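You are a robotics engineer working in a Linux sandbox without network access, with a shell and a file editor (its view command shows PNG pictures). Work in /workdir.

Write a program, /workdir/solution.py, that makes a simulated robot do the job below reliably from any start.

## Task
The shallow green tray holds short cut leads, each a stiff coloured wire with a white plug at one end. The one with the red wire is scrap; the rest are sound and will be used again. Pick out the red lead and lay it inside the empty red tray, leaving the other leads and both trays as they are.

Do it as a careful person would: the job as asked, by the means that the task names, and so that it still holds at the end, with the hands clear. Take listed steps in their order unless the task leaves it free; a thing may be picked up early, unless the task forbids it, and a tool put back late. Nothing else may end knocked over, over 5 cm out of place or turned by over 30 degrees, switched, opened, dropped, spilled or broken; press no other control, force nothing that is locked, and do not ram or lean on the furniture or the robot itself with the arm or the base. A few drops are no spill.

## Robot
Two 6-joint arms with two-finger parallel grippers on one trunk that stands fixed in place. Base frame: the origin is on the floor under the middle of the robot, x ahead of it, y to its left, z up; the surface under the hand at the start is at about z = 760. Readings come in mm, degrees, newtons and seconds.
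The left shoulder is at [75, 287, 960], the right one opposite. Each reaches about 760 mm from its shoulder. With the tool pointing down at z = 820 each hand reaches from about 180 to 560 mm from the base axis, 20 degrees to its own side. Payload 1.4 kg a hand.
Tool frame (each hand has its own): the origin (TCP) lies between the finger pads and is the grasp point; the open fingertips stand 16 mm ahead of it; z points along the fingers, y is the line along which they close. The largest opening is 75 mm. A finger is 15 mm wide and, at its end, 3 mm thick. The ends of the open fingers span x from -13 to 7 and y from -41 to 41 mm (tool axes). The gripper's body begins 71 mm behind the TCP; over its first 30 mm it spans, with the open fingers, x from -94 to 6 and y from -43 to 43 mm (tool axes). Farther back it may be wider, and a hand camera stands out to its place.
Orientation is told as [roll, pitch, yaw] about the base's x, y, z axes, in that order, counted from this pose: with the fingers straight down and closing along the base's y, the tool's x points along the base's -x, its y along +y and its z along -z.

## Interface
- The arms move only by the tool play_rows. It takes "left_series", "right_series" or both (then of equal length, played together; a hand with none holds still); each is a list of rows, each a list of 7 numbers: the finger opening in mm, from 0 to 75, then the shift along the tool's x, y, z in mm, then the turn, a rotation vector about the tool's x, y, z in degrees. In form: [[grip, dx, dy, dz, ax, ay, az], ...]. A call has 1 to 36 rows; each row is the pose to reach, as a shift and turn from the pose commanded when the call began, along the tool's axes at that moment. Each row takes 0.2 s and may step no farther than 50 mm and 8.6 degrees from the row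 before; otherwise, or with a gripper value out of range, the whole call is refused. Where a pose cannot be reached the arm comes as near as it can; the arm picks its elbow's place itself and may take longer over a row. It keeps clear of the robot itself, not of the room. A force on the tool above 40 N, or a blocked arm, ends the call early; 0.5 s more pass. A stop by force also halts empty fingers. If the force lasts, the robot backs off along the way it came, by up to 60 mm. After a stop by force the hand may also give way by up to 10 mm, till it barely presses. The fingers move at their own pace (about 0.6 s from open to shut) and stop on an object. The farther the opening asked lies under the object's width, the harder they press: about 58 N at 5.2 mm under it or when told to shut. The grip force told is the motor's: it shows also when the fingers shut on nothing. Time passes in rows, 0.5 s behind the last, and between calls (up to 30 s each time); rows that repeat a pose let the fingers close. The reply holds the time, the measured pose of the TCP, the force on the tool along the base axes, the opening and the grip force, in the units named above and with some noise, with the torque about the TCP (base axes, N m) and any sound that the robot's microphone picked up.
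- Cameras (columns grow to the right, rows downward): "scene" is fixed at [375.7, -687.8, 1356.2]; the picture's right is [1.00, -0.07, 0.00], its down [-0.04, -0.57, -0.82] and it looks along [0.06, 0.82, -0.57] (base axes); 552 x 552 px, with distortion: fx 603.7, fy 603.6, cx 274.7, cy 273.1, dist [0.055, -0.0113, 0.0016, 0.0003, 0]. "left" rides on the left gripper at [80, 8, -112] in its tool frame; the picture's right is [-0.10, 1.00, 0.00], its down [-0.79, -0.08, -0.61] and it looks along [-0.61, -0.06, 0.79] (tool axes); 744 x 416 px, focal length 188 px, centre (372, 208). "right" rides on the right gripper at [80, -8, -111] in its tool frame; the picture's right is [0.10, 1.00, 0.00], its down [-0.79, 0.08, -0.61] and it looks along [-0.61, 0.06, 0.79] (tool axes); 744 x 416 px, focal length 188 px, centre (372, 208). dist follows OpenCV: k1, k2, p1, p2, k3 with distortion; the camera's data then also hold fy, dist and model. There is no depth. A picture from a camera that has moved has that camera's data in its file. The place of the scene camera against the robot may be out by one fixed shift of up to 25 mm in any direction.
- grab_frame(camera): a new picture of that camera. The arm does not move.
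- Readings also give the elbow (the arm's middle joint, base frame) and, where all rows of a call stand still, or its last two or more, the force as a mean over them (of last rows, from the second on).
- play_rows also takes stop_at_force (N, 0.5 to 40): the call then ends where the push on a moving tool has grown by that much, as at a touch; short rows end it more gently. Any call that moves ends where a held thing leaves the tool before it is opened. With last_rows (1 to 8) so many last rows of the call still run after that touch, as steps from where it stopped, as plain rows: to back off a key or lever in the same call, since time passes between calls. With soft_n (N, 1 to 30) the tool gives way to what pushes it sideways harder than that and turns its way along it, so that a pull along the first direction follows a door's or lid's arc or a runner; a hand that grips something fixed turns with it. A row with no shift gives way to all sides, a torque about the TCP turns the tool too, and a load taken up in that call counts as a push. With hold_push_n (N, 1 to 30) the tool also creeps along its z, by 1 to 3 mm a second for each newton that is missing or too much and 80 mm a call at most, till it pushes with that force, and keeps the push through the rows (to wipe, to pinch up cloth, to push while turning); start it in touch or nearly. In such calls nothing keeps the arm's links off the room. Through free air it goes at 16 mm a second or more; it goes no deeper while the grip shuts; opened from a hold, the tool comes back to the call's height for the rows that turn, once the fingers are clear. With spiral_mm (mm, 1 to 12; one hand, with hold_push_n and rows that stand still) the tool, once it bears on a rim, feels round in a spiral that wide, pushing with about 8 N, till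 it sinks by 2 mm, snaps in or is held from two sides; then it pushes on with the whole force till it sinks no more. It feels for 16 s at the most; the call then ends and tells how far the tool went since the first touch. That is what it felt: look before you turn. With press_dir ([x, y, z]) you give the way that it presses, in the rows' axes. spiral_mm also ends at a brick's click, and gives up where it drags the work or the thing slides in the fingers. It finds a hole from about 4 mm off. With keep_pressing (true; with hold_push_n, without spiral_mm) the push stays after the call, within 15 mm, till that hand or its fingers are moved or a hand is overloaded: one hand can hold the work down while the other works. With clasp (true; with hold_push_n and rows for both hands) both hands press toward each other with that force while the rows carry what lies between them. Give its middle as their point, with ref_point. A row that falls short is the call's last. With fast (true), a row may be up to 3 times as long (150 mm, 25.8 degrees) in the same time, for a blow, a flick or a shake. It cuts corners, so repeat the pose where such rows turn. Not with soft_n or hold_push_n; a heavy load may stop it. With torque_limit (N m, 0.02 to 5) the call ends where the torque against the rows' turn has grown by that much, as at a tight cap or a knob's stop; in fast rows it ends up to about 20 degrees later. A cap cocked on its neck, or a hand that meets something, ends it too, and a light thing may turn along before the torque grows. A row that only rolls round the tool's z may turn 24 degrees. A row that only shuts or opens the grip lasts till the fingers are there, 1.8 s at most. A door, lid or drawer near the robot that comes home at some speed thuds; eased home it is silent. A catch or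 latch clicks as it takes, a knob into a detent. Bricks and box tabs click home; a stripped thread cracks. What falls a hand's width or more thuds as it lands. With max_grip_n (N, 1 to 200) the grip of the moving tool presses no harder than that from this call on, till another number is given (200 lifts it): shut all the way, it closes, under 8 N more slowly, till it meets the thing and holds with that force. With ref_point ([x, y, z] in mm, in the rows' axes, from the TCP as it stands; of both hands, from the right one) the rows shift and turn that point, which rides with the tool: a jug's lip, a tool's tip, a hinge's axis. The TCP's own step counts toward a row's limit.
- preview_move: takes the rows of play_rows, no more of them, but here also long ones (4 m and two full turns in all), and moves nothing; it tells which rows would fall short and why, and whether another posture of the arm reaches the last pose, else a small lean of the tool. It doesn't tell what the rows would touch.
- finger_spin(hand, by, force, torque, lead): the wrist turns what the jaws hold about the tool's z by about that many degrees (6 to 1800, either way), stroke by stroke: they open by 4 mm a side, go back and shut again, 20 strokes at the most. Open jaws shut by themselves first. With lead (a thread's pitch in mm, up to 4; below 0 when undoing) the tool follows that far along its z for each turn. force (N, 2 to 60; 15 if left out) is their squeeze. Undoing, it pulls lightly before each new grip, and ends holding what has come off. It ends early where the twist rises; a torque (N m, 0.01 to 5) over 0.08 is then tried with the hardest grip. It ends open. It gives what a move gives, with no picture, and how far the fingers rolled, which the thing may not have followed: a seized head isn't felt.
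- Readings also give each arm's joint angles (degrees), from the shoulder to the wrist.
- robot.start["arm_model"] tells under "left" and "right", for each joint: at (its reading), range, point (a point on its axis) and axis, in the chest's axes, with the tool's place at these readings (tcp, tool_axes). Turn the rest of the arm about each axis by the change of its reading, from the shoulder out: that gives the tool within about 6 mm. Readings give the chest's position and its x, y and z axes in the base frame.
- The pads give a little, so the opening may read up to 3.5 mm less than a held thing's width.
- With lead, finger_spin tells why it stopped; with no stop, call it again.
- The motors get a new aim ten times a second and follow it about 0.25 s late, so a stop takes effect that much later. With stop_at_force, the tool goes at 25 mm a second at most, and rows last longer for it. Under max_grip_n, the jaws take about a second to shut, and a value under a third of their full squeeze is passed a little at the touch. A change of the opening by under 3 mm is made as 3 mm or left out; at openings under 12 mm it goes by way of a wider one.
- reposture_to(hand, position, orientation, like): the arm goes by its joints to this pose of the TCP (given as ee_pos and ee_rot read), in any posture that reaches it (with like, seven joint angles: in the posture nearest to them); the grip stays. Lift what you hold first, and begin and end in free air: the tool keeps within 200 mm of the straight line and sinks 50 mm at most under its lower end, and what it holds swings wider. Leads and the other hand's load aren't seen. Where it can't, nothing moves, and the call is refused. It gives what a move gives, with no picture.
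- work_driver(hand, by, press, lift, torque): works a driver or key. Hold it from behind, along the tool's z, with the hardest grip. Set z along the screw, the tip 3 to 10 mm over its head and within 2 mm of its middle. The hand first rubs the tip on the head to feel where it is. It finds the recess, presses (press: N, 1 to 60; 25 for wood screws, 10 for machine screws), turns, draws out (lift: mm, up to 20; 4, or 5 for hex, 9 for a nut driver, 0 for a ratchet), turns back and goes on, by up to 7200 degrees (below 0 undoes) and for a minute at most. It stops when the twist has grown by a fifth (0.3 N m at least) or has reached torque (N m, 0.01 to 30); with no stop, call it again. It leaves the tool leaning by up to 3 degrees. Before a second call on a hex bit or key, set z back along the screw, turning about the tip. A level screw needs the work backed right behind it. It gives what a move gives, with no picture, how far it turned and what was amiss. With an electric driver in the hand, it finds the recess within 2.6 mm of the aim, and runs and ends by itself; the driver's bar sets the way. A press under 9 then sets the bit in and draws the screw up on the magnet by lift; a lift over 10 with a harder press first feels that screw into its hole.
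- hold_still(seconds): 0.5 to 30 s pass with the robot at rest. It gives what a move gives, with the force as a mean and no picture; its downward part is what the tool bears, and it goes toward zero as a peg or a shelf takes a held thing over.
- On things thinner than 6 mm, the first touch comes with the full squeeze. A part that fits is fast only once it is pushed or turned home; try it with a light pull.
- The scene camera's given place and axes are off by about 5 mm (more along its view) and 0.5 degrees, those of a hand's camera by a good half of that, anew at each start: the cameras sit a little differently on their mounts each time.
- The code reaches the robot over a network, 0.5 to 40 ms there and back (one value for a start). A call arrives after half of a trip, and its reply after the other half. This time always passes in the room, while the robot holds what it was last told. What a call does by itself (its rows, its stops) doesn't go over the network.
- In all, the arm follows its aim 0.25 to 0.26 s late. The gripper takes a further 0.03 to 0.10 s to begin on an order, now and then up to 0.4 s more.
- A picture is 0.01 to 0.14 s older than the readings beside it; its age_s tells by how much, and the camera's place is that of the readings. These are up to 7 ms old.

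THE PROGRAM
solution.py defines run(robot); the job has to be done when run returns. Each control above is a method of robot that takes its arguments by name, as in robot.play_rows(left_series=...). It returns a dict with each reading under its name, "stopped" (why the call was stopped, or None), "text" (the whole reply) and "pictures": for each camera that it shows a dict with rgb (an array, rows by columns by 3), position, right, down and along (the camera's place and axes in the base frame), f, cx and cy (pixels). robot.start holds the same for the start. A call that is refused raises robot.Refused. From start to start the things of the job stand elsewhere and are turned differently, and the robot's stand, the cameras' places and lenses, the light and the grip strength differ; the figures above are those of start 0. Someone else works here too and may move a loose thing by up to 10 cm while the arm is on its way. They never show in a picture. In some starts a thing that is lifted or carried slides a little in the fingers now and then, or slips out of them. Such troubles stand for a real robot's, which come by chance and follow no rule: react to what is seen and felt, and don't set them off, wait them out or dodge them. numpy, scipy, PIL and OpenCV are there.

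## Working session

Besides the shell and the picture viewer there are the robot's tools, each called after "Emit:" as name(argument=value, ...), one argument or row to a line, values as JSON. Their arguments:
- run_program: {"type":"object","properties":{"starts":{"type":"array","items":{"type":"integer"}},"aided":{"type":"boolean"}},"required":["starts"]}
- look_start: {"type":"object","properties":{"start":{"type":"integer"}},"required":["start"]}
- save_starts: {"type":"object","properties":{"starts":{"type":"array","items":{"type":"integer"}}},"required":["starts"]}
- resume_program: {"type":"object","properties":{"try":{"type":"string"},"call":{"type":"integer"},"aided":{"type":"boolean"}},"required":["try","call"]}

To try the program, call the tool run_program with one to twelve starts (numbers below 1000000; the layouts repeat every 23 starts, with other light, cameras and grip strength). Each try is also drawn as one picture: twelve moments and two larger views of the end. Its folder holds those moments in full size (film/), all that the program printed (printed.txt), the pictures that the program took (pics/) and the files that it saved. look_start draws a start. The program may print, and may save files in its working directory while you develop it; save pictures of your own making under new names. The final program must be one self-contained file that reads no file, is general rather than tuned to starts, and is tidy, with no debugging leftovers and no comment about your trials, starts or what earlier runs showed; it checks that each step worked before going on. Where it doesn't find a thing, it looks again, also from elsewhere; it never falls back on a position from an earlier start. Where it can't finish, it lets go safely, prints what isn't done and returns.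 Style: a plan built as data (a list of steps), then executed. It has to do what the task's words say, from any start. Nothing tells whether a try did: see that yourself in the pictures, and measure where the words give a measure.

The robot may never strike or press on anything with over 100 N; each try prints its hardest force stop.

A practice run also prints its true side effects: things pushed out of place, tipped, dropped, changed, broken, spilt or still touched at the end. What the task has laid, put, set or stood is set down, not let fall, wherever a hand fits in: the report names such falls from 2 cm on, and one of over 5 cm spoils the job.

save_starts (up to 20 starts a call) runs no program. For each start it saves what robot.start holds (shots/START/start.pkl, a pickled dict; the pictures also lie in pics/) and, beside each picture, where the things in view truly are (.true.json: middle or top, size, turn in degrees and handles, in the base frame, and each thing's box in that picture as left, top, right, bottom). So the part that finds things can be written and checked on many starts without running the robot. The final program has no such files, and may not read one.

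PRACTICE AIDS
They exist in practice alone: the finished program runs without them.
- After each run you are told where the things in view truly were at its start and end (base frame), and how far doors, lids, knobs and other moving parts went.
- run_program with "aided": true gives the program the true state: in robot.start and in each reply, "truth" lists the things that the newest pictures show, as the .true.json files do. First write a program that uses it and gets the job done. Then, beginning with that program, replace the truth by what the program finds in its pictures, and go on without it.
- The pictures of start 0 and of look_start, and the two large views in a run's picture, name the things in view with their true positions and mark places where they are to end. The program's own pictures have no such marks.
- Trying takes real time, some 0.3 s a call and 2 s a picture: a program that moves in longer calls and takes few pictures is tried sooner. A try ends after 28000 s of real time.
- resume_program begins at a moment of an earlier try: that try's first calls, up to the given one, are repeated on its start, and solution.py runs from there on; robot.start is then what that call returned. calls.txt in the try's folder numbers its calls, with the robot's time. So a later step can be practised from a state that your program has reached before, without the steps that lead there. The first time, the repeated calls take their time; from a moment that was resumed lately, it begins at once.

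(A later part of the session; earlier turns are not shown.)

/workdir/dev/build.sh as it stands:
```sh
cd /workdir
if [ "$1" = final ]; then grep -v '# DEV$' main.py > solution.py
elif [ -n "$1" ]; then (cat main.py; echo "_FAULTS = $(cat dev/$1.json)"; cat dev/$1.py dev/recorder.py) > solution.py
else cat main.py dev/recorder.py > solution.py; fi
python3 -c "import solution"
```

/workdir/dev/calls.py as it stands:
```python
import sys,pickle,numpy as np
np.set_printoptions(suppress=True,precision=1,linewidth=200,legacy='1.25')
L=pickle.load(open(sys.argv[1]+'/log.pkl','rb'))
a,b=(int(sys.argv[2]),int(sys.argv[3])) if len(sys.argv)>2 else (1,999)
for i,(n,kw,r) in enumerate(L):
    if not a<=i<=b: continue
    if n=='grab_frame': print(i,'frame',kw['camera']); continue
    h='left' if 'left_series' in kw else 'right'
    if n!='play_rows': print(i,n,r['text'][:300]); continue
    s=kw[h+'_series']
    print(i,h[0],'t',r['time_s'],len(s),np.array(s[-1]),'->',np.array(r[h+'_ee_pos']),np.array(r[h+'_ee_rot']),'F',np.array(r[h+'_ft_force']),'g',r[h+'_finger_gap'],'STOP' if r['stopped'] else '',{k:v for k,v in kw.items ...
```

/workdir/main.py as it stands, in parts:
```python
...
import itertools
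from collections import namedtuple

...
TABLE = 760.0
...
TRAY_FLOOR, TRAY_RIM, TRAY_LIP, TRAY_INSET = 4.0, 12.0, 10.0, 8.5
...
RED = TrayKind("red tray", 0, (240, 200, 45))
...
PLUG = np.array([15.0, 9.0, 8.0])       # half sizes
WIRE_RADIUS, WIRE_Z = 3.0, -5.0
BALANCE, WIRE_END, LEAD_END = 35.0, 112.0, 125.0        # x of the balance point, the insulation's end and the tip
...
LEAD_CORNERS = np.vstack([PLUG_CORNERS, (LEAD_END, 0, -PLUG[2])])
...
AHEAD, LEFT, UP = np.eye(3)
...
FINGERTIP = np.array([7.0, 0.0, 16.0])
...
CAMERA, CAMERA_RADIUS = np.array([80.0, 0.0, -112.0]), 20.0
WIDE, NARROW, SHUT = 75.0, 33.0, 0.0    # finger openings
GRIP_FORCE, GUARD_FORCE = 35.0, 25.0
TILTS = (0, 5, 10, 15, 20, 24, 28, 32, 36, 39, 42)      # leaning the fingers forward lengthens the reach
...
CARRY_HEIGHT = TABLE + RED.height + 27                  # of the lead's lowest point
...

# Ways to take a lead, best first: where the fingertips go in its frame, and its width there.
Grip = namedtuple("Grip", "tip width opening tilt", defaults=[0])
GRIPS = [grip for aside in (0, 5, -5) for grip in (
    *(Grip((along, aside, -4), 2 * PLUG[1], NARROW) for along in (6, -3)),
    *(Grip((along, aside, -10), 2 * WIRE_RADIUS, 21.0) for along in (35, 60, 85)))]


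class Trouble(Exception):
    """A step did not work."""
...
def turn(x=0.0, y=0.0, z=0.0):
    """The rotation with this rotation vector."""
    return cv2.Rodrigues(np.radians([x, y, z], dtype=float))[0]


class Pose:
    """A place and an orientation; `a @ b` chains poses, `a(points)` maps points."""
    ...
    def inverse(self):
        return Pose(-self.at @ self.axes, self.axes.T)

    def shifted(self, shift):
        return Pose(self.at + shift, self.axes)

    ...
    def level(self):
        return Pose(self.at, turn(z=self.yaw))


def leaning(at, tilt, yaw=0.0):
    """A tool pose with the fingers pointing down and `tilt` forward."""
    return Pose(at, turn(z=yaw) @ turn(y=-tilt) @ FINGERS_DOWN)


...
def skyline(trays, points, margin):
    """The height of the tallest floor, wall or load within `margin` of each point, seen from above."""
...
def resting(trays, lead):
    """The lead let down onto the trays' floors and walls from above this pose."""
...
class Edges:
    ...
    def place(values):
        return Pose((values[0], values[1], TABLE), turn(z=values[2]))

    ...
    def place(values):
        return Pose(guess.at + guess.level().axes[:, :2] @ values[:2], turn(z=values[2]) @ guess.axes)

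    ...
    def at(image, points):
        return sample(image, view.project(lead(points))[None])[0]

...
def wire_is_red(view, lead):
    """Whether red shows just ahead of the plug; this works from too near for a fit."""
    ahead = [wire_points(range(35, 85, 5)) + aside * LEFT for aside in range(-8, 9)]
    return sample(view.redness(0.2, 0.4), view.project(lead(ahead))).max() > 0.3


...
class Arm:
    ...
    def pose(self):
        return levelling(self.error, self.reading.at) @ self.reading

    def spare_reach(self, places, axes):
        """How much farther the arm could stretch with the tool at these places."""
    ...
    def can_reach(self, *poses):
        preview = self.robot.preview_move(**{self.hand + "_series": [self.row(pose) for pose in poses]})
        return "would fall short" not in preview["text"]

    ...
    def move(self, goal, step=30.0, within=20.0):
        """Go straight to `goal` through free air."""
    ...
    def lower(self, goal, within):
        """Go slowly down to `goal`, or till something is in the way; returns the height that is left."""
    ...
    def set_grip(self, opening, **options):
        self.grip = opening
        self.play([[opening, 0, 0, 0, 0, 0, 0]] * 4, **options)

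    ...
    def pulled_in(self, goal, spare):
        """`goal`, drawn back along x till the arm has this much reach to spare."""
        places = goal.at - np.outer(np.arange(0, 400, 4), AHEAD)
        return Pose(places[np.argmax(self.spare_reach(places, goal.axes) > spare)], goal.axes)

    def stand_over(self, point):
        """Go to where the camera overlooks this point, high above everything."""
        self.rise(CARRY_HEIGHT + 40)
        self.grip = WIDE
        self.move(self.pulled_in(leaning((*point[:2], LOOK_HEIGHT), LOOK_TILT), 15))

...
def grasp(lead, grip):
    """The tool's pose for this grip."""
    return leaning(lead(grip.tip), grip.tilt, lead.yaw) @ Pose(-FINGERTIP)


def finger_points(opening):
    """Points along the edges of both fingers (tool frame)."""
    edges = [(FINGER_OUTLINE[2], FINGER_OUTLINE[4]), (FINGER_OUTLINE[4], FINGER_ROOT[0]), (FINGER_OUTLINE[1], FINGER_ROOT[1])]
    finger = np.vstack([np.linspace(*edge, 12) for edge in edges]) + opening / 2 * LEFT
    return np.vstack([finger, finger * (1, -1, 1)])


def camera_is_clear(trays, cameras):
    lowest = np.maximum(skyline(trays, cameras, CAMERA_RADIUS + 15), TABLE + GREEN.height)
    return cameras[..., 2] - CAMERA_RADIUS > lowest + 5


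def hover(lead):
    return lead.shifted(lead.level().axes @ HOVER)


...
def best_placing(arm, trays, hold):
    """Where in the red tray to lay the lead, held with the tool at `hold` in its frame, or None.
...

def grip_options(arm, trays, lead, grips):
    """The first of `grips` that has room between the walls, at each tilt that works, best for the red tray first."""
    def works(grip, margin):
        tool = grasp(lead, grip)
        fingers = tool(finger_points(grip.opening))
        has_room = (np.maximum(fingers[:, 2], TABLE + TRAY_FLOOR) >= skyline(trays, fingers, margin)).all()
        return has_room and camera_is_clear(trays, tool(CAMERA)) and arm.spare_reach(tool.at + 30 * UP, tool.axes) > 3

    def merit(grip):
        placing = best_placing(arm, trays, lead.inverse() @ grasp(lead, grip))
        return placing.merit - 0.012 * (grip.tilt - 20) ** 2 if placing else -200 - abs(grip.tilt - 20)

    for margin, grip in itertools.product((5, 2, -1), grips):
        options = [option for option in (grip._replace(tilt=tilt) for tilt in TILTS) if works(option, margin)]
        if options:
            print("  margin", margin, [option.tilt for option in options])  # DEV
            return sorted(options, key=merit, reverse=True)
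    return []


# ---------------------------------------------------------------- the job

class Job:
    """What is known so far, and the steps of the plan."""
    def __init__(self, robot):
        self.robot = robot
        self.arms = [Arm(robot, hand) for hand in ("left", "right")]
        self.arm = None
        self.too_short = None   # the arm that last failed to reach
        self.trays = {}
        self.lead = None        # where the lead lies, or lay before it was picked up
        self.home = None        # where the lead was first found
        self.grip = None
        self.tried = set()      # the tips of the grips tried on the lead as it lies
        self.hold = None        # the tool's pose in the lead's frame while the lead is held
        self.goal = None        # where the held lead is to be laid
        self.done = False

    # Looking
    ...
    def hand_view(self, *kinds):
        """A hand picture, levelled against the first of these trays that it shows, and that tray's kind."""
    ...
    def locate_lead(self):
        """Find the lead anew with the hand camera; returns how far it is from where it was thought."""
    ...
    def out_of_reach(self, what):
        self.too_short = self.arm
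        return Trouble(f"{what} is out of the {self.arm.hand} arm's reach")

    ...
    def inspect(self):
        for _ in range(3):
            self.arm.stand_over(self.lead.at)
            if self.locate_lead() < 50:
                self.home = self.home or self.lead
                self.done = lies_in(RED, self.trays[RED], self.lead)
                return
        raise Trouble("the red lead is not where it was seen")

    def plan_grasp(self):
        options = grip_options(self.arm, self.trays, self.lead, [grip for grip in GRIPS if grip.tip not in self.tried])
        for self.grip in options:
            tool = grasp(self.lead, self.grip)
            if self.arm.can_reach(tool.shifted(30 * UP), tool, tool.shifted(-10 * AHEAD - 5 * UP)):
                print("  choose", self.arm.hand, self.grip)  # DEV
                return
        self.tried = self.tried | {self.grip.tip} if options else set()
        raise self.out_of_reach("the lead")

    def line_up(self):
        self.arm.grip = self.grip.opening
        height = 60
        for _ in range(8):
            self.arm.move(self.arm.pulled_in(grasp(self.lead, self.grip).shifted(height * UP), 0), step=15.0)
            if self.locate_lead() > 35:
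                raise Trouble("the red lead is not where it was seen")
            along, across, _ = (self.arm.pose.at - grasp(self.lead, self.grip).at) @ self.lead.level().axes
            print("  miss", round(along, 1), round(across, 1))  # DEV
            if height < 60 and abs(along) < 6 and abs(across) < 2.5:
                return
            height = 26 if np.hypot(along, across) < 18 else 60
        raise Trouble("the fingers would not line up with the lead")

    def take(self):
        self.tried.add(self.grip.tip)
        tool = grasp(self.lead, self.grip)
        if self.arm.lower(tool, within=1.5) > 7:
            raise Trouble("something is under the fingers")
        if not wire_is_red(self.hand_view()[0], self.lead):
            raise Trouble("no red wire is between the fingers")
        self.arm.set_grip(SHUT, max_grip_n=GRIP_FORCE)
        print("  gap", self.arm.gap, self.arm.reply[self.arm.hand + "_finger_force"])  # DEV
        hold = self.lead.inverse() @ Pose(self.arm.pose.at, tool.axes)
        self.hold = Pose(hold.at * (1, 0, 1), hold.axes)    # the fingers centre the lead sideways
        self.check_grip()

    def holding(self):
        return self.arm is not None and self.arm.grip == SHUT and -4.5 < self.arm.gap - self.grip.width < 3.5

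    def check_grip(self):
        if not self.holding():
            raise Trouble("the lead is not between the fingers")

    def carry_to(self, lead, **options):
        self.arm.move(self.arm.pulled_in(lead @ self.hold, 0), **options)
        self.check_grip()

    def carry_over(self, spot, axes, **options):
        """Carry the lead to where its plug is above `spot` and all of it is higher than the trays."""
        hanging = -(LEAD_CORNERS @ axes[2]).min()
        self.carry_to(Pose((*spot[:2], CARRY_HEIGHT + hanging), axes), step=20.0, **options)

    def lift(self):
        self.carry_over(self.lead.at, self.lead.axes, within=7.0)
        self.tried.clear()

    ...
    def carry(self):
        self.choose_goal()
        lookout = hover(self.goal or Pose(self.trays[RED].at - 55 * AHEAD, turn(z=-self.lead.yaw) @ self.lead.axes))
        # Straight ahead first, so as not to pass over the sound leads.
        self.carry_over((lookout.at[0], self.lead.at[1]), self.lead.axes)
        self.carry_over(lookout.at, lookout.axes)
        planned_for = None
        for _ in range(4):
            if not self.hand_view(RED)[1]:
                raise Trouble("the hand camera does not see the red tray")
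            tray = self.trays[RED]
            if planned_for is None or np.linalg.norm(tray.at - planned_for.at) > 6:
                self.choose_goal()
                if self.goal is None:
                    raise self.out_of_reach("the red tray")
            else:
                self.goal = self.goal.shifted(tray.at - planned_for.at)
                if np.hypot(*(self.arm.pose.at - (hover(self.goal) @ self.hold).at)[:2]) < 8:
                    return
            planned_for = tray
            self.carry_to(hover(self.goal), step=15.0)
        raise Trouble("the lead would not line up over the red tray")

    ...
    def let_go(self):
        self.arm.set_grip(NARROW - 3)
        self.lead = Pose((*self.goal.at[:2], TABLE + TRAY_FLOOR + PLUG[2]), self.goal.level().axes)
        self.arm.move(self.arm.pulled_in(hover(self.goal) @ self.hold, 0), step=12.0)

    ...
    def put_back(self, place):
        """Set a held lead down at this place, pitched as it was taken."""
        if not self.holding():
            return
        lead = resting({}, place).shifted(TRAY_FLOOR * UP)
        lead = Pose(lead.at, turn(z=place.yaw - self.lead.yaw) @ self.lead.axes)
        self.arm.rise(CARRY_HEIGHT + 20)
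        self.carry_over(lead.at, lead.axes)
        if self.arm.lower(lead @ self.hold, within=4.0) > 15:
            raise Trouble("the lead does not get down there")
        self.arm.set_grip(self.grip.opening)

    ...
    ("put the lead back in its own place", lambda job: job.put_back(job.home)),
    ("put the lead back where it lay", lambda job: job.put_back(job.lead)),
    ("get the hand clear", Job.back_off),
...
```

```bash
cd /workdir && python3 - <<'EOF'
import re
s=open('main.py').read()
def rep(a,b,n=1):
    global s
    assert s.count(a)==n,(s.count(a),a)
    s=s.replace(a,b)
rep("from collections import namedtuple","from collections import Counter, namedtuple")
rep('''# Ways to take a lead, best first: where the fingertips go in its frame, and its width there.
Grip = namedtuple("Grip", "tip width opening tilt", defaults=[0])
GRIPS = [grip for aside in (0, 5, -5) for grip in (
    *(Grip((along, aside, -4), 2 * PLUG[1], NARROW) for along in (6, -3)),
    *(Grip((along, aside, -10), 2 * WIRE_RADIUS, 21.0) for along in (35, 60, 85)))]
''','''# Ways to take a lead, best first: where the fingertips go in its frame, and its width there.
Grip = namedtuple("Grip", "tip width opening tilt facing", defaults=[None, None])
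GRIPS = [grip for aside in (0, 5, -5) for grip in (
    *(Grip((along, aside, -4), 2 * PLUG[1], NARROW) for along in (6, -3)),
    *(Grip((along, aside, -10), 2 * WIRE_RADIUS, 21.0) for along in (35, 65, 98)))]
''')
rep('''def leaning(at, tilt, yaw=0.0):''','''# A lead that points at the robot is carried in a frame at its tip, in which it spans the same stretch of x.
FORWARD, BACKWARD = Pose((0, 0, 0)), Pose((LEAD_END - PLUG[0], 0, 0), turn(z=180))


def leaning(at, tilt, yaw=0.0):''')
rep('''    return leaning(lead(grip.tip), grip.tilt, lead.yaw) @ Pose(-FINGERTIP)''',
    '''    return leaning(lead(grip.tip), grip.tilt, (lead @ grip.facing).yaw) @ Pose(-FINGERTIP)''')
rep('''def hover(lead):
''','''def held_at(spot, z, axes):
    """The lead's pose with its origin above `spot` and its lowest point at height z."""
    return Pose((*spot[:2], z - (LEAD_CORNERS @ axes[2]).min()), axes)


def hover(lead):
''')
a=s.index("def grip_options"); b=s.index("# ---------------------------------------------------------------- the job")
s=s[:a]+'''def grip_options(arm, trays, lead, grips, tried):
    """The least tried of `grips` that has room between the walls, in each way that works, best placing first."""
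    def works(grip, margin):
        tool = grasp(lead, grip)
        fingers = tool(finger_points(grip.opening))
        has_room = (np.maximum(fingers[:, 2], TABLE + TRAY_FLOOR) >= skyline(trays, fingers, margin)).all()
        return has_room and camera_is_clear(trays, tool(CAMERA)) and arm.spare_reach(tool.at + 30 * UP, tool.axes) > 3

    def merit(grip):
        placing = best_placing(arm, trays, (lead @ grip.facing).inverse() @ grasp(lead, grip))
        return placing.merit - 0.012 * (grip.tilt - 20) ** 2 if placing else -200 - abs(grip.tilt - 20)

    facings = [facing for facing in (FORWARD, BACKWARD) if abs((lead @ facing).yaw) < 110]
    for margin, grip in sorted(itertools.product((5, 2, -1), grips), key=lambda pair: tried[pair[1].tip]):
        ways = [grip._replace(tilt=tilt, facing=facing) for facing in facings for tilt in TILTS]
        options = [way for way in ways if works(way, margin)]
        if options:
            print("  margin", margin, [option.tilt for option in options])  # DEV
            return sorted(options, key=merit, reverse=True)
    return []


'''+s[b:]
rep('''        self.too_short = None   # the arm that last failed to reach
        self.trays = {}
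        self.lead = None        # where the lead lies, or lay before it was picked up
        self.home = None        # where the lead was first found
        self.grip = None
        self.tried = set()      # the tips of the grips tried on the lead as it lies
        self.hold = None        # the tool's pose in the lead's frame while the lead is held
        self.goal = None        # where the held lead is to be laid
''','''        self.too_short = None   # the arm that last failed to reach
        self.trays = {}
        self.lead = None        # where the lead was last seen
        self.grip = None
        self.tried = Counter()  # how often each grip was tried on the lead as it lies
        self.home = None        # from where the lead was first taken
        self.taken = None       # from where it was last taken
        self.hold = None        # the tool's pose against the held lead
        self.goal = None        # where the held lead is to be laid
''')
rep('''            self.arm.stand_over(self.lead.at)
            if self.locate_lead() < 50:
                self.home = self.home or self.lead
''','''            self.arm.stand_over(min(self.lead.at, (self.lead @ BACKWARD).at, key=lambda end: end[0]))
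            if self.locate_lead() < 50:
''')
a=s.index("    def plan_grasp"); b=s.index("    def holding")
s=s[:a]+'''    def plan_grasp(self):
        grips = GRIPS
        if self.home and np.linalg.norm((self.lead @ BACKWARD).at - self.home.at) < 30:
            grips = sorted(GRIPS, key=lambda grip: -grip.tip[0])        # backward in its lane: the tip is nearest
        for self.grip in grip_options(self.arm, self.trays, self.lead, grips, self.tried):
            self.tried[self.grip.tip] += 1
            tool = grasp(self.lead, self.grip)
            if self.arm.can_reach(tool.shifted(30 * UP), tool, tool.shifted(-10 * AHEAD - 5 * UP)):
                print("  choose", self.arm.hand, self.grip[:4], self.grip.facing.yaw)  # DEV
                return
        raise self.out_of_reach("the lead")

    def line_up(self):
        def above(height):
            return self.arm.pulled_in(grasp(self.lead, self.grip).shifted(height * UP), 0)

        self.arm.grip = self.grip.opening
        height = 60
        for _ in range(8):
            self.arm.move(above(height), step=15.0)
            if self.locate_lead() > 35:
                self.tried.clear()
                raise Trouble("the red lead is not where it was seen")
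            along, across, _ = (self.arm.pose.at - grasp(self.lead, self.grip).at) @ self.lead.level().axes
            print("  miss", round(along, 1), round(across, 1))  # DEV
            if height < 60 and abs(along) < 6 and abs(across) < 2.5:
                return
            height = 26 if np.hypot(*(self.arm.pose.at - above(height).at)[:2]) < 18 else 60
        raise self.out_of_reach("the place above the lead")

    def take(self):
        tool = grasp(self.lead, self.grip)
        if self.arm.lower(tool, within=1.5) > 7:
            raise Trouble("something is under the fingers")
        if not wire_is_red(self.hand_view()[0], self.lead):
            raise Trouble("no red wire is between the fingers")
        self.arm.set_grip(SHUT, max_grip_n=GRIP_FORCE)
        print("  gap", self.arm.gap, self.arm.reply[self.arm.hand + "_finger_force"])  # DEV
        self.check_grip()
        self.taken = self.lead @ self.grip.facing
        self.home = self.home or self.taken
        hold = self.taken.inverse() @ Pose(self.arm.pose.at, tool.axes)
        self.hold = Pose(hold.at * (1, 0, 1), hold.axes)    # the fingers centre the lead sideways

'''+s[b:]
rep('''        """Carry the lead to where its plug is above `spot` and all of it is higher than the trays."""
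        hanging = -(LEAD_CORNERS @ axes[2]).min()
        self.carry_to(Pose((*spot[:2], CARRY_HEIGHT + hanging), axes), step=20.0, **options)

    def lift(self):
        self.carry_over(self.lead.at, self.lead.axes, within=7.0)
''','''        self.carry_to(held_at(spot, CARRY_HEIGHT, axes), step=20.0, **options)

    def lift(self):
        self.carry_over(self.taken.at, self.taken.axes, within=7.0)
''')
rep('''        lookout = hover(self.goal or Pose(self.trays[RED].at - 55 * AHEAD, turn(z=-self.lead.yaw) @ self.lead.axes))
        # Straight ahead first, so as not to pass over the sound leads.
        self.carry_over((lookout.at[0], self.lead.at[1]), self.lead.axes)
''','''        if self.goal is None and self.hold.at[0] > BALANCE:
            raise Trouble("the lead has to be taken again, by its nearer end")
        lookout = hover(self.goal or Pose(self.trays[RED].at - 55 * AHEAD, turn(z=-self.taken.yaw) @ self.taken.axes))
        # Straight ahead first, so as not to pass over the sound leads.
        self.carry_over((lookout.at[0], self.taken.at[1]), self.taken.axes)
''')
rep('''        self.lead = Pose((*self.goal.at[:2], TABLE + TRAY_FLOOR + PLUG[2]), self.goal.level().axes)
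''','''        self.lead = held_at(self.goal.at, TABLE + TRAY_FLOOR, self.goal.level().axes) @ self.grip.facing
''')
rep('''        lead = resting({}, place).shifted(TRAY_FLOOR * UP)
        lead = Pose(lead.at, turn(z=place.yaw - self.lead.yaw) @ self.lead.axes)
''','''        lead = held_at(place.at, TABLE + TRAY_FLOOR, turn(z=place.yaw - self.taken.yaw) @ self.taken.axes)
''')
rep("job.put_back(job.lead)","job.put_back(job.taken)")
open('main.py','w').write(s)
EOF
grep -n -E "! drop at|choose (l|r)|Could" runs/013_start76/trace.txt runs/013_start80/trace.txt | cut -c1-200 | head -70
```

```text
runs/013_start76/trace.txt:16:  choose left Grip(tip=(6, 0, -4), width=18.0, opening=33.0, tilt=28)
runs/013_start76/trace.txt:33:  ! drop at 150 [[453.0, 111.0, 834.0], -178.0, 90]
runs/013_start76/trace.txt:34:Could not carry it over the red tray: HOME.
runs/013_start76/trace.txt:52:  choose left Grip(tip=(6, 0, -4), width=18.0, opening=33.0, tilt=28)
runs/013_start76/trace.txt:70:Could not carry it over the red tray: HOME.
runs/013_start76/trace.txt:91:  choose left Grip(tip=(6, 0, -4), width=18.0, opening=33.0, tilt=28)
runs/013_start76/trace.txt:109:  ! drop at 135 [[412.0, 153.0, 782.0], 162.0, 10]
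runs/013_start76/trace.txt:110:Could not carry it over the red tray: HOME.
runs/013_start76/trace.txt:128:Could not plan the grasp: the lead is out of the left arm's reach.
runs/013_start76/trace.txt:145:Could not plan the grasp: the lead is out of the right arm's reach.
runs/013_start76/trace.txt:163:Could not plan the grasp: the lead is out of the left arm's reach.
runs/013_start76/trace.txt:180:Could not plan the grasp: the lead is out of the right arm's reach.
runs/013_start76/trace.txt:198:Could not plan the grasp: the lead is out of the left arm's reach.
runs/013_start76/trace.txt:215:Could not plan the grasp: the lead is out of the right arm's reach.
runs/013_start76/trace.txt:233:Could not plan the grasp: the lead is out of the left arm's reach.
runs/013_start76/trace.txt:250:Could not plan the grasp: the lead is out of the right arm's reach.
runs/013_start76/trace.txt:268:Could not plan the grasp: the lead is out of the left arm's reach.
runs/013_start76/trace.txt:285:Could not plan the grasp: the lead is out of the right arm's reach.
runs/013_start76/trace.txt:303:Could not plan the grasp: the lead is out of the left arm's reach.
runs/013_start76/trace.txt:320:Could not plan the grasp: the lead is out of the right arm's reach.
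runs/013_start76/trace.txt:338:Could not plan the grasp: the lead is out of the left arm's reach.
runs/013_start76/trace.txt:355:Could not plan the grasp: the lead is out of the right arm's reach.
runs/013_start76/trace.txt:373:Could not plan the grasp: the lead is out of the left arm's reach.
runs/013_start76/trace.txt:390:Could not plan the grasp: the lead is out of the right arm's reach.
runs/013_start76/trace.txt:408:Could not plan the grasp: the lead is out of the left arm's reach.
runs/013_start80/trace.txt:16:  choose left Grip(tip=(6, 0, -4), width=18.0, opening=33.0, tilt=39)
runs/013_start80/trace.txt:33:  ! drop at 140 [[558.0, 71.0, 801.0], 14.0, 26]
runs/013_start80/trace.txt:34:Could not carry it over the red tray: HOME.
runs/013_start80/trace.txt:52:  choose left Grip(tip=(6, 0, -4), width=18.0, opening=33.0, tilt=42)
runs/013_start80/trace.txt:75:Could not carry it over the red tray: HOME.
runs/013_start80/trace.txt:95:  choose left Grip(tip=(6, 0, -4), width=18.0, opening=33.0, tilt=39)
runs/013_start80/trace.txt:112:  ! drop at 155 [[394.0, 34.0, 780.0], -166.0, 174]
runs/013_start80/trace.txt:113:Could not carry it over the red tray: HOME.
runs/013_start80/trace.txt:127:Could not look at the lead from above: the hand camera does not see the red lead.
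runs/013_start80/trace.txt:145:Could not plan the grasp: the lead is out of the left arm's reach.
runs/013_start80/trace.txt:163:Could not plan the grasp: the lead is out of the right arm's reach.
runs/013_start80/trace.txt:177:Could not look at the lead from above: the hand camera does not see the red lead.
runs/013_start80/trace.txt:199:  choose left Grip(tip=(60, 0, -10), width=6.0, opening=21.0, tilt=36)
runs/013_start80/trace.txt:203:Could not line the fingers up with the lead: the hand camera does not see the red lead.
runs/013_start80/trace.txt:217:Could not look at the lead from above: the hand camera does not see the red lead.
runs/013_start80/trace.txt:235:Could not plan the grasp: the lead is out of the left arm's reach.
runs/013_start80/trace.txt:254:Could not plan the grasp: the lead is out of the right arm's reach.
runs/013_start80/trace.txt:272:Could not plan the grasp: the lead is out of the left arm's reach.
runs/013_start80/trace.txt:291:Could not plan the grasp: the lead is out of the right arm's reach.
runs/013_start80/trace.txt:309:Could not plan the grasp: the lead is out of the left arm's reach.
runs/013_start80/trace.txt:328:Could not plan the grasp: the lead is out of the right arm's reach.
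runs/013_start80/trace.txt:346:Could not plan the grasp: the lead is out of the left arm's reach.
runs/013_start80/trace.txt:365:Could not plan the grasp: the lead is out of the right arm's reach.
runs/013_start80/trace.txt:379:Could not look at the lead from above: the hand camera does not see the red lead.
runs/013_start80/trace.txt:397:Could not plan the grasp: the lead is out of the left arm's reach.
runs/013_start80/trace.txt:416:Could not plan the grasp: the lead is out of the right arm's reach.
```

```bash
cd /workdir && python3 - <<'EOF'
s=open('main.py').read()
a='''        self.check_grip()
        self.taken = self.lead @ self.grip.facing
        self.home = self.home or self.taken
        hold = self.taken.inverse() @ Pose(self.arm.pose.at, tool.axes)
        self.hold = Pose(hold.at * (1, 0, 1), hold.axes)    # the fingers centre the lead sideways
'''
b='''        self.taken = self.lead @ self.grip.facing
        hold = self.taken.inverse() @ Pose(self.arm.pose.at, tool.axes)
        self.hold = Pose(hold.at * (1, 0, 1), hold.axes)    # the fingers centre the lead sideways
        self.home = self.home or self.taken
        self.check_grip()
'''
assert a in s
open('main.py','w').write(s.replace(a,b))
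EOF
cat > dev/resume.py <<'EOF'


# ---- practice-only: a resumed job is told where the lead's lane is
import os, re
_START = int((re.findall(r"start(\d+)", os.getcwd()) or [-1])[-1])
_init = Job.__init__
def _resumed_init(job, robot):
    _init(job, robot)
    if str(_START) in _FAULTS: job.home = Pose((*_FAULTS[str(_START)], 772))
Job.__init__ = _resumed_init
EOF
for s in 76 80; do grep -E "  lead \[" runs/013_start$s/trace.txt | sed -n 2,3p; python3 dev/calls.py runs/013_start$s 50 80 | cut -c1-150; done; sed -n 1,5p runs/013_start76/calls.txt; grep -n "" runs/013_start76/calls.txt | sed -n 60,75p | cut -c1-120
```

```text
  lead [348.  117.9 772. ] 0.7
  lead [348.2 117.5 772. ] 0.7
50 frame left
51 l t 87.8 4 [33.  13.8 -1.1 30.7  0.5 -0.4 -0.1] -> [374.2 114.1 813.8] [  1.5 -26.8  -2.4] F [-1.7 -0.3  2.8] g 32.9  
52 frame left
53 l t 92.0 8 [33.  16.2  1.1 26.9 -0.2  1.   0.3] -> [371.2 117.2 782.2] [  1.7 -26.2  -2.8] F [-3.3  1.1  2.4] g 32.9  {'stop_at_force': 25.0}
54 frame left
55 l t 94.0 4 [0. 0. 0. 0. 0. 0. 0.] -> [370.9 117.4 780.7] [  1.9 -25.9  -2.9] F [-0.8 -0.5  2.1] g 17.1  {'max_grip_n': 35.0}
56 l t 95.5 5 [  0.  -32.1  -2.2 -60.   -0.    0.1  -0.1] -> [370.4 116.6 838.9] [  2.5 -24.8  -3.3] F [ 0.3  0.5 -1.3] g 17.1  
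57 l t 96.5 2 [ 0.  -4.9 -1.4 -8.5  0.4 -0.9 -0.5] -> [372.1 114.5 849.7] [  2.  -25.3  -2.7] F [ 0.2  1.2 -2.5] g 17.1  
58 l t 98.8 9 [  28.  -140.2    5.6   74.2    0.2   -0.5    0. ] -> [531.8 111.7 856. ] [  1.4 -27.1  -2.3] F [ 1.1 -1.6  0.1] g 28.2  
59 l t 100.7 4 [0. 0. 0. 0. 0. 0. 0.] -> [531.8 111.7 855.8] [  1.5 -27.1  -2.3] F [-4.7  1.3 -0.2] g 0.3  
60 frame scene
61 l t 102.5 4 [33.  0.  0.  0.  0.  0.  0.] -> [533.2 110.7 855.7] [  1.3 -27.5  -2.3] F [-1.7 -0.1  1.1] g 33.2  
62 l t 103.8 4 [ 33.  -20.5  -0.4 -35.9   0.    0.    0. ] -> [532.8 111.5 882.8] [  1.9 -26.1  -2.6] F [ 1.5 -1.5 -1.2] g 33.2  
63 l t 106.4 10 [  33.   120.9  222.4 -217.5   -0.7   10.3   -1.6] -> [ 335.7  338.7 1034.7] [  1.8 -16.   -0.4] F [ 1.1  0.2 -1. ] g 33.2  
64 l t 107.9 5 [33.  67.9  1.5 -3.7  0.  18.2  0.1] -> [ 271.1  337.6 1022.5] [1.  0.9 0.1] F [ 2.1 -0.1  1.9] g 33.2  
65 frame scene
66 r t 111.4 2 [75.   0.6 -1.  -0.2  0.3 -0.3  0.3] -> [ 270.5 -339.3 1019.8] [0.3 0.2 0. ] F [ 1.  -0.6 -1.2] g 75.0  
67 l t 114.3 12 [  75.  -205.  -200.7  112.6   -0.7  -16.7    0.2] -> [468.  141.5 901.5] [  1.6 -14.9  -0.8] F [-4.8  3.1 -1.3] g 74.7  
68 frame left
69 preview_move left hand would fall short: row 1, 2, 3 (row 1: joint 4, 6 at its end (1 is at the shoulder); short by 36.0 mm and 69.0 degrees; no cl
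70 preview_move left hand would fall short: row 1, 2, 3 (row 1: joint 6 at its end (1 is at the shoulder); short by 37.0 mm and 68.0 degrees; no clear
71 preview_move left hand would fall short: row 1, 2, 3 (row 1: joint 6 at its end (1 is at the shoulder); short by 36.0 mm and 67.0 degrees; no clear
72 preview_move left hand would fall short: row 1, 2, 3 (row 1: joint 6 at its end (1 is at the shoulder); short by 36.0 mm and 66.0 degrees; no clear
73 preview_move left hand would fall short: row 1, 2, 3 (row 1: joint 6 at its end (1 is at the shoulder); short by 36.0 mm and 65.0 degrees; no clear
74 preview_move left hand would fall short: row 1, 2, 3 (row 1: joint 6 at its end (1 is at the shoulder); short by 35.0 mm and 64.0 degrees; no clear
75 preview_move left hand would fall short: row 1, 2, 3 (row 1: joint 6 at its end (1 is at the shoulder); short by 35.0 mm and 63.0 degrees; no clear
76 l t 119.1 8 [  75.    98.2  197.4 -153.6   -0.2   -0.8   -0.3] -> [ 338.6  336.4 1022.5] [  2.5 -15.   -0.4] F [ 0.7 -0.9 -3. ] g 74.7  
77 l t 120.5 4 [ 75.   66.6   3.9 -16.8   0.8  17.3   0.2] -> [ 270.5  337.2 1025.5] [1.  0.7 0. ] F [ 1.1 -0.7  1.4] g 74.7  
78 frame scene
79 l t 123.9 2 [75.   0.7  2.9  6.6 -0.7  1.6  0. ] -> [ 267.4  340.1 1021.5] [1.6 2.2 0. ] F [ 0.1 -0.7  0.6] g 74.7  
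80 r t 128.1 18 [ 75.  -16.7 474.5 102.2   0.3 -18.2  -0. ] -> [290.8 135.8 923.6] [  0.  -18.4   0.1] F [ -5.5 -13.7  -3.3] g 75.0  
  lead [393.3  61.5 772. ] -0.7
  lead [392.3  60.7 772. ] -0.2
50 frame left
51 l t 93.5 4 [33.  24.7  1.5 20.4  0.1  0.4 -0.4] -> [408.2  59.9 817.9] [ -0.1 -41.7  -0.1] F [-2.3  4.1  2.2] g 32.5  
52 frame left
53 l t 97.3 7 [33.  19.1 -0.3 20.6  0.2  0.5 -0.6] -> [407.7  60.4 791.1] [ -0.4 -41.3   0.6] F [-1.  -0.5  1. ] g 32.5  {'stop_at_force': 25.0}
54 frame left
55 l t 99.2 4 [0. 0. 0. 0. 0. 0. 0.] -> [407.9  59.7 790.4] [ -0.9 -41.5   0.9] F [-0.2 -0.3  1.9] g 17.1  {'max_grip_n': 35.0}
56 l t 100.8 5 [  0.  -43.    0.1 -52.7   0.    0.3   0.1] -> [402.6  63.7 847.6] [  0.5 -40.2  -0.1] F [-1.6  3.4 -1.7] g 17.1  
57 l t 101.7 2 [  0.  -10.9  -3.7  -5.3   0.8  -1.   -0.6] -> [406.7  60.  857.5] [ -0.6 -41.    0.6] F [-0.6 -0.2 -2.6] g 17.1  
58 l t 104.4 11 [  28.  -141.9   -0.8  112.7    0.1   -0.2   -0.1] -> [589.6  55.7 881.5] [ -2.4 -42.6   2.4] F [-5.9  3.1 -0.3] g 28.1  
59 l t 106.8 4 [0. 0. 0. 0. 0. 0. 0.] -> [589.4  56.  881.2] [ -2.5 -42.4   1.9] F [-3.4  0.6  0.4] g 0.0  
60 frame scene
61 l t 108.3 4 [33.  0.  0.  0.  0.  0.  0.] -> [589.5  56.  881.2] [ -2.5 -42.4   1.9] F [-2.8  1.1  0.1] g 33.0  
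62 l t 109.5 3 [ 33.  -15.4  -0.5 -18.2   0.    0.    0. ] -> [586.8  57.5 891.5] [ -1.7 -41.3   1.4] F [-3.6  1.6 -2.2] g 33.0  
63 l t 112.4 12 [  33.   111.9  282.3 -267.1   -0.4   21.1    0.6] -> [ 325.8  340.8 1012.5] [ -0.8 -20.6   0.2] F [-0.3  0.7 -0.5] g 33.0  
64 l t 113.9 5 [ 33.   49.   -0.9 -29.5  -0.2  18.4  -0. ] -> [ 269.2  339.8 1024.6] [-0.9 -2.7  0.1] F [-2.4 -1.1 -1.9] g 33.0  
65 frame scene
66 r t 117.6 2 [75.  -0.1 -0.1 -0.3  0.1 -0.2 -0. ] -> [ 269.9 -339.9 1019.7] [0.1 0.2 0. ] F [-3.1  0.6 -2.6] g 75.0  
67 l t 120.8 13 [  75.  -189.3 -278.4  102.5   -0.3  -17.5    0.1] -> [462.1  63.5 939.1] [ -0.9 -20.2   0.2] F [-7.7  5.4 -2.6] g 75.0  
68 frame left
69 l t 125.0 9 [  75.    98.7  274.9 -125.    -0.9   -0.     0.2] -> [ 331.6  339.4 1016. ] [  0.9 -20.    0.2] F [1.6 0.  0.5] g 75.0  
70 l t 126.4 4 [ 75.   56.5   1.2 -25.4   0.8  17.8   0.4] -> [ 265.6  336.7 1020.9] [-0.6 -2.5 -0.1] F [-0.7 -1.1 -0.6] g 75.0  
71 frame scene
72 r t 130.3 2 [75.  -0.1 -0.1 -0.3  0.1 -0.2 -0. ] -> [ 270.4 -340.4 1019.9] [ 0.1  0.  -0.2] F [ 0.3 -0.1  0. ] g 75.0  
73 l t 133.4 13 [  75.  -194.3 -273.3  102.2   -0.7  -17.7    0. ] -> [461.8  65.1 930.5] [  0.2 -20.2  -0.4] F [-0.2  1.   0.3] g 75.0  
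74 frame left
75 preview_move left hand would fall short: row 1, 2, 3 (row 1: joint 4, 6 at its end (1 is at the shoulder); short by 16.0 mm and 26.0 degrees; no cl
76 preview_move left hand would fall short: row 1, 2, 3 (row 1: joint 6 at its end (1 is at the shoulder); short by 15.0 mm and 23.0 degrees; no clear
77 preview_move left hand would fall short: row 1, 2, 3 (row 1: joint 6 at its end (1 is at the shoulder); short by 13.0 mm and 21.0 degrees; no clear
78 preview_move left hand would fall short: row 1, 2, 3 (row 1: joint 6 at its end (1 is at the shoulder); short by 12.0 mm and 18.0 degrees; no clear
79 preview_move left hand would fall short: row 1, 2, 3 (row 1: joint 6 at its end (1 is at the shoulder); short by 11.0 mm and 16.0 degrees; no clear
80 preview_move left hand would fall short: row 1, 2, 3 (row 1: joint 6 at its end (1 is at the shoulder); short by 9.0 mm and 14.0 degrees; no clear 
1 0.0 s grab_frame
2 5.1 s play_rows
3 7.0 s play_rows
4 7.0 s grab_frame
5 10.1 s preview_move
60:60 100.8 s grab_frame
61:61 102.5 s play_rows
62:62 103.8 s play_rows
63:63 106.4 s play_rows
64:64 107.9 s play_rows
65:65 107.9 s grab_frame
66:66 111.4 s play_rows
67:67 114.3 s play_rows
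68:68 114.4 s grab_frame
69:69 116.8 s preview_move
70:70 116.8 s preview_move
71:71 116.9 s preview_move
72:72 116.9 s preview_move
73:73 116.9 s preview_move
74:74 117.0 s preview_move
75:75 117.0 s preview_move
```

```bash
cd /workdir && echo '{"76": [348, 117.5], "80": [392.5, 61]}' > dev/resume.json && sh dev/build.sh resume
```

```text
(no output)
```

Emit:
resume_program(
  try="013_start76",
  call=64,
)

```text
start 76: the program ran to its end; ended at 238 s after 80 calls; force stops 0; side effects: none; picture: runs/016_start76/film.png
truly, at the start (base frame, mm): stiff lead middle [400.0, 114.0, 772.0], turned 0.0 degrees; red reject tray top [615.0, 96.0, 764.0], turned 91.0 degrees; stiff lead middle [400.0, 27.0, 772.0], turned 0.0 degrees; stiff lead middle [408.0, 50.0, 772.0], turned 0.0 degrees; crimped lead middle [400.0, 74.0, 772.0], turned 0.0 degrees; stiff lead middle [395.0, 178.0, 772.0], turned 0.0 degrees; crimped lead middle [400.0, 154.0, 772.0], turned 0.0 degrees; stiff lead middle [405.0, 201.0, 772.0], turned 0.0 degrees; crimped lead tray middle [400.0, 114.0, 770.0], turned 0.0 degrees; gearbox casting middle [406.0, 388.0, 809.0], turned 87.0 degrees; gearbox casting middle [496.0, 385.0, 809.0], turned 84.0 degrees; gearbox casting middle [407.0, 473.0, 809.0], turned 93.0 degrees; red reject tray middle [615.0, 96.0, 782.0], turned 91.0 degrees; gearbox casting middle [494.0, 472.0, 809.0], turned 85.0 degrees; tray middle [450.0, 514.0, 782.0], turned 90.0 degrees
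truly, at the end (base frame, mm): stiff lead middle [628.0, 110.0, 772.0], turned 141.0 degrees; red reject tray top [616.0, 96.0, 764.0], turned 91.0 degrees; gearbox casting middle [406.0, 388.0, 809.0], turned 87.0 degrees; gearbox casting middle [407.0, 473.0, 809.0], turned 93.0 degrees; stiff lead middle [413.0, 206.0, 772.0], turned -1.0 degrees; stiff lead middle [402.0, 183.0, 772.0], turned -1.0 degrees; gearbox casting middle [496.0, 385.0, 809.0], turned 84.0 degrees; crimped lead middle [407.0, 138.0, 771.0], turned -13.0 degrees; gearbox casting middle [405.0, 557.0, 809.0], turned 86.0 degrees; gearbox casting middle [494.0, 472.0, 809.0], turned 85.0 degrees; tray middle [450.0, 514.0, 782.0], turned 90.0 degrees; crimped lead tray middle [405.0, 120.0, 770.0], turned -1.0 degrees; crimped lead middle [405.0, 79.0, 772.0], turned -1.0 degrees; gearbox casting middle [496.0, 556.0, 809.0], turned 90.0 degrees; stiff lead middle [412.0, 55.0, 772.0], turned -1.0 degrees; stiff lead middle [404.0, 32.0, 772.0], turned -1.0 degrees
Could not carry it over the red tray: the lead would not line up over the red tray.
Could not take the lead: the lead is not between the fingers.
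Done: the red lead lies in the red tray.
```

Emit:
resume_program(
  try="013_start80",
  call=64,
)

```text
start 80: the program ran to its end; ended at 166 s after 29 calls; force stops 0; side effects: none; picture: runs/017_start80/film.png
truly, at the start (base frame, mm): stiff lead middle [450.0, 71.0, 772.0], turned 0.0 degrees; red reject tray top [705.0, 92.0, 764.0], turned 174.0 degrees; stiff lead middle [450.0, -16.0, 772.0], turned 0.0 degrees; stiff lead middle [458.0, 7.0, 772.0], turned 0.0 degrees; crimped lead middle [450.0, 31.0, 772.0], turned 0.0 degrees; stiff lead middle [445.0, 135.0, 772.0], turned 0.0 degrees; stiff lead middle [455.0, 158.0, 772.0], turned 0.0 degrees; crimped lead middle [450.0, 111.0, 772.0], turned 0.0 degrees; crimped lead tray middle [450.0, 71.0, 770.0], turned 0.0 degrees; gearbox casting middle [456.0, 345.0, 809.0], turned 87.0 degrees; gearbox casting middle [457.0, 430.0, 809.0], turned 93.0 degrees; gearbox casting middle [546.0, 342.0, 809.0], turned 84.0 degrees; gearbox casting middle [544.0, 429.0, 809.0], turned 85.0 degrees; gearbox casting middle [455.0, 514.0, 809.0], turned 86.0 degrees; tray middle [500.0, 471.0, 782.0], turned 90.0 degrees
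truly, at the end (base frame, mm): stiff lead middle [691.0, 86.0, 768.0], turned -143.0 degrees; red reject tray top [705.0, 92.0, 764.0], turned 174.0 degrees; gearbox casting middle [456.0, 345.0, 809.0], turned 87.0 degrees; gearbox casting middle [457.0, 430.0, 809.0], turned 93.0 degrees; gearbox casting middle [455.0, 514.0, 809.0], turned 86.0 degrees; stiff lead middle [455.0, 158.0, 772.0], turned 0.0 degrees; stiff lead middle [445.0, 135.0, 772.0], turned 0.0 degrees; gearbox casting middle [546.0, 342.0, 809.0], turned 84.0 degrees; tray middle [500.0, 471.0, 782.0], turned 90.0 degrees; gearbox casting middle [544.0, 429.0, 809.0], turned 85.0 degrees; crimped lead middle [450.0, 111.0, 772.0], turned 0.0 degrees; gearbox casting middle [457.0, 599.0, 809.0], turned 85.0 degrees; gearbox casting middle [546.0, 513.0, 809.0], turned 90.0 degrees; crimped lead tray middle [450.0, 71.0, 770.0], turned 0.0 degrees; crimped lead middle [450.0, 28.0, 772.0], turned -2.0 degrees; stiff lead middle [450.0, -16.0, 772.0], turned 0.0 degrees
Done: the red lead lies in the red tray.
```

```bash
cd /workdir && cut -c1-200 runs/016_start76/trace.txt | grep -v -E "scene|quality|  lie" | head -130; grep -v -E "scene" runs/017_start80/trace.txt | cut -c1-200
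```

```text
/workdir/runs/016_start76
-- find the red lead and the red tray 107.9
  seen lead (array([479., 136., 772.]), 168)
-- choose an arm and move the other aside 107.9
-- look at the lead from above 111.3
  hand green tray (array([412., 114.]), -179, array([ 3.4, -1.4, -2.5]), 0.63)
  lead [474.3 138.9 772. ] 161.5
-- plan the grasp 113.7
  margin 5 [0, 5, 10, 15, 20, 24, 28, 32, 36, 39, 42]
  choose left ((6, 0, -4), 18.0, 33.0, 28) 180.0
-- line the fingers up with the lead 113.7
  hand red tray (array([633., 101.]), 92, array([ 0.7, -1.8, -4. ]), 0.43)
  lead [469.1 137.9 772. ] 162.5
  miss 0.7 -4.1
  hand green tray (array([411., 110.]), 1, array([ 4.6, -1.2, -2.7]), 0.61)
  lead [470.8 134.9 772. ] 162.5
  miss -0.2 -3.8
  hand red tray (array([641.,  99.]), 92, array([ 2.4, -1.4, -3.8]), 0.38)
  lead [468.7 135.5 772. ] 162.4
  miss -2.2 -1.5
-- take the lead 124.9
  lower [-1.2 -0.3  0.5] [-0.5, 0.4, 2.1]
  gap 17.4 29.8
-- lift the lead out 130.5
-- carry it over the red tray 133.0
  placing (-19.5, array([610.,  58., 776.]), array([ 48.,  -4., -30.]))
  hand red tray (array([611.,  89.]), 92, array([ 1.5, -0.7, -1.6]), 0.58)
  placing (-14.8, array([576.,  56., 775.]), array([ 48.,   0., -20.]))
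  hand red tray (array([618.,  96.]), 92, array([ 4.1, -1.3, -1.6]), 0.57)
  placing (-15.2, array([587.,  47., 775.]), array([ 48.,   0., -30.]))
  hand red tray (array([619., 108.]), 92, array([ 7.5,  0.6, -1.8]), 0.54)
  placing (-14.6, array([584.,  75., 775.]), array([ 48.,   0., -20.]))
  hand red tray (array([619.,  98.]), 92, array([ 5.2, -1.3, -1.9]), 0.55)
  placing (-15.3, array([589.,  49., 775.]), array([ 48.,   0., -30.]))
Could not carry it over the red tray: the lead would not line up over the red tray.
-- put the lead back in its own place 146.4
  lower [-2.8  1.6  8. ] [-0.3, -0.6, 1.9]
  lower [-2.6  1.3  2.5] [-6.4, 3.6, 2.3]
-- put the lead back where it lay 156.9
-- get the hand clear 156.9
-- find the red lead and the red tray 163.1
  seen lead (array([465., 117., 772.]), 176)
-- choose an arm and move the other aside 163.1
-- look at the lead from above 166.5
  hand green tray (array([412., 116.]), 0, array([ 1.5, -1.3, -2.2]), 0.58)
  lead [453.2 120.8 772. ] 178.7
-- plan the grasp 169.0
  margin 5 [0, 5, 10, 15, 20, 24, 28, 32, 36, 39, 42]
  choose left ((98, 0, -10), 6.0, 21.0, 28) 180.0
-- line the fingers up with the lead 169.0
  hand green tray (array([412., 114.]), 1, array([ 3.2, -1.8, -2.2]), 0.6)
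  lead [451.6 119.8 772. ] 179.0
  miss -5.4 -0.6
  hand green tray (array([411., 113.]), 1, array([ 2.9, -1.8, -2.2]), 0.54)
  lead [449.5 119.6 772. ] 179.0
  miss 0.7 -1.6
-- take the lead 176.8
  lower [ 7.  -5.1  6. ] [1.2, -0.9, 5.8]
  lower [ 7.  -4.7  5.7] [1.9, -1.3, 8.4]
  lower [ 7.1 -4.2  5.5] [1.7, -1.8, 9.0]
  gap 0.6 3.9
Could not take the lead: the lead is not between the fingers.
-- put the lead back in its own place 185.2
-- put the lead back where it lay 185.2
-- get the hand clear 185.2
-- find the red lead and the red tray 192.6
  seen lead (array([465., 121., 772.]), 178)
-- choose an arm and move the other aside 192.6
-- look at the lead from above 196.0
  hand green tray (array([408., 124.]), 179, array([ 1.4, -1.6, -2.1]), 0.6)
  lead [450.2 121.8 772. ] 176.7
-- plan the grasp 198.5
  margin 5 [0, 5, 10, 15, 20, 24, 28, 32, 36, 39, 42]
  choose left ((98, 5, -10), 6.0, 21.0, 28) 180.0
-- line the fingers up with the lead 198.5
  hand green tray (array([408., 124.]), 180, array([ 3.8, -1.7, -2.1]), 0.61)
  lead [450.2 121.6 772. ] 176.5
  miss -1.8 0.7
  hand green tray (array([408., 123.]), 0, array([ 3.1, -1.7, -2.2]), 0.54)
  lead [446.7 122.3 772. ] 177.4
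  miss -1.6 -2.4
-- take the lead 206.6
  lower [-1.   1.7  1.1] [-0.6, 1.0, 3.2]
  gap 4.7 31.6
-- lift the lead out 212.2
-- carry it over the red tray 214.7
  placing (-7.5, array([583., 147., 773.]), array([-40.,   0.,   0.]))
  hand red tray (array([617.,  98.]), 91, array([ 4. , -0.9, -2.7]), 0.55)
  placing (-7.4, array([584., 146., 773.]), array([-40.,   0.,   0.]))
  hand red tray (array([616.,  99.]), 92, array([ 4.8, -0.7, -2.4]), 0.57)
-- set it down 221.5
  lower [-0.1  2.4  2.9] [0.5, -0.4, 2.1]
-- let go 225.6
-- see that it lies in the red tray 228.8
  hand red tray (array([616.,  98.]), 91, array([ 0.4, -1.2, -2.4]), 0.63)
  lead [670.   77.5 772. ] 140.7
-- put the lead back in its own place 232.5
-- put the lead back where it lay 232.5
-- get the hand clear 232.5
Done: the red lead lies in the red tray.
/workdir/runs/017_start80
-- find the red lead and the red tray 113.9
  lead quality 0.53
  seen lead (array([460.,  61., 772.]), -155)
-- choose an arm and move the other aside 113.9
-- look at the lead from above 117.9
  hand green tray (array([450.,  56.]), 178, array([-2.3,  0.6,  2.3]), 0.55)
  lead quality 0.87
  lie [(3, 8, 0.57)]
  lead [446.1  32.8 774.8] -166.4
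-- plan the grasp 121.1
  margin 5 [0, 5, 10, 15, 20, 24, 28, 32, 36, 39, 42]
  choose left ((6, 0, -4), 18.0, 33.0, 24) 180.0
-- line the fingers up with the lead 121.1
  hand green tray (array([451.,  63.]), 179, array([-2.8,  0.2,  2.6]), 0.55)
  lead quality 0.92
  lie [(3, 8, 0.63)]
  lead [446.9  39.1 774.8] -166.6
  miss 1.2 9.3
  hand green tray (array([451.,  63.]), 179, array([-3. ,  0.1,  2.5]), 0.49)
  lead quality 0.92
  lie [(3, 8, 0.59)]
  lead [446.5  39.3 774.8] -166.3
  miss -4.7 4.7
  hand green tray (array([451.,  63.]), 179, array([-2.8,  0.1,  2.5]), 0.49)
  lead quality 0.94
  lie [(3, 8, 0.59)]
  lead [447.6  39.4 774.6] -166.2
  miss -0.5 0.9
-- take the lead 134.0
  lower [-0.1  0.7  0.8] [-0.1, -1.0, 1.4]
  gap 16.9 30.6
-- lift the lead out 139.8
-- carry it over the red tray 142.2
  placing (-26.6, array([633.,  46., 776.]), array([ 48.,  -4., -30.]))
  hand red tray (array([704.,  90.]), 174, array([-9.2, -1. ,  3. ]), 0.57)
  placing (-25.8, array([640.,  57., 777.]), array([ 40.,  -8., -30.]))
  hand red tray (array([705.,  91.]), -6, array([-9.8, -0.9,  2.6]), 0.56)
-- set it down 148.6
  lower [ 2.1  0.5 -1.8] [-7.5, 3.2, 1.5]
-- let go 152.4
-- see that it lies in the red tray 155.9
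  hand red tray (array([705.,  80.]), 172, array([-5.7,  0.6,  2.5]), 0.56)
  lead quality 0.54
  lie [(0, 0, 0.52)]
  lead [737.4 102.3 772. ] -148.1
-- put the lead back in its own place 159.7
-- put the lead back where it lay 159.7
-- get the hand clear 159.7
Done: the red lead lies in the red tray.
```

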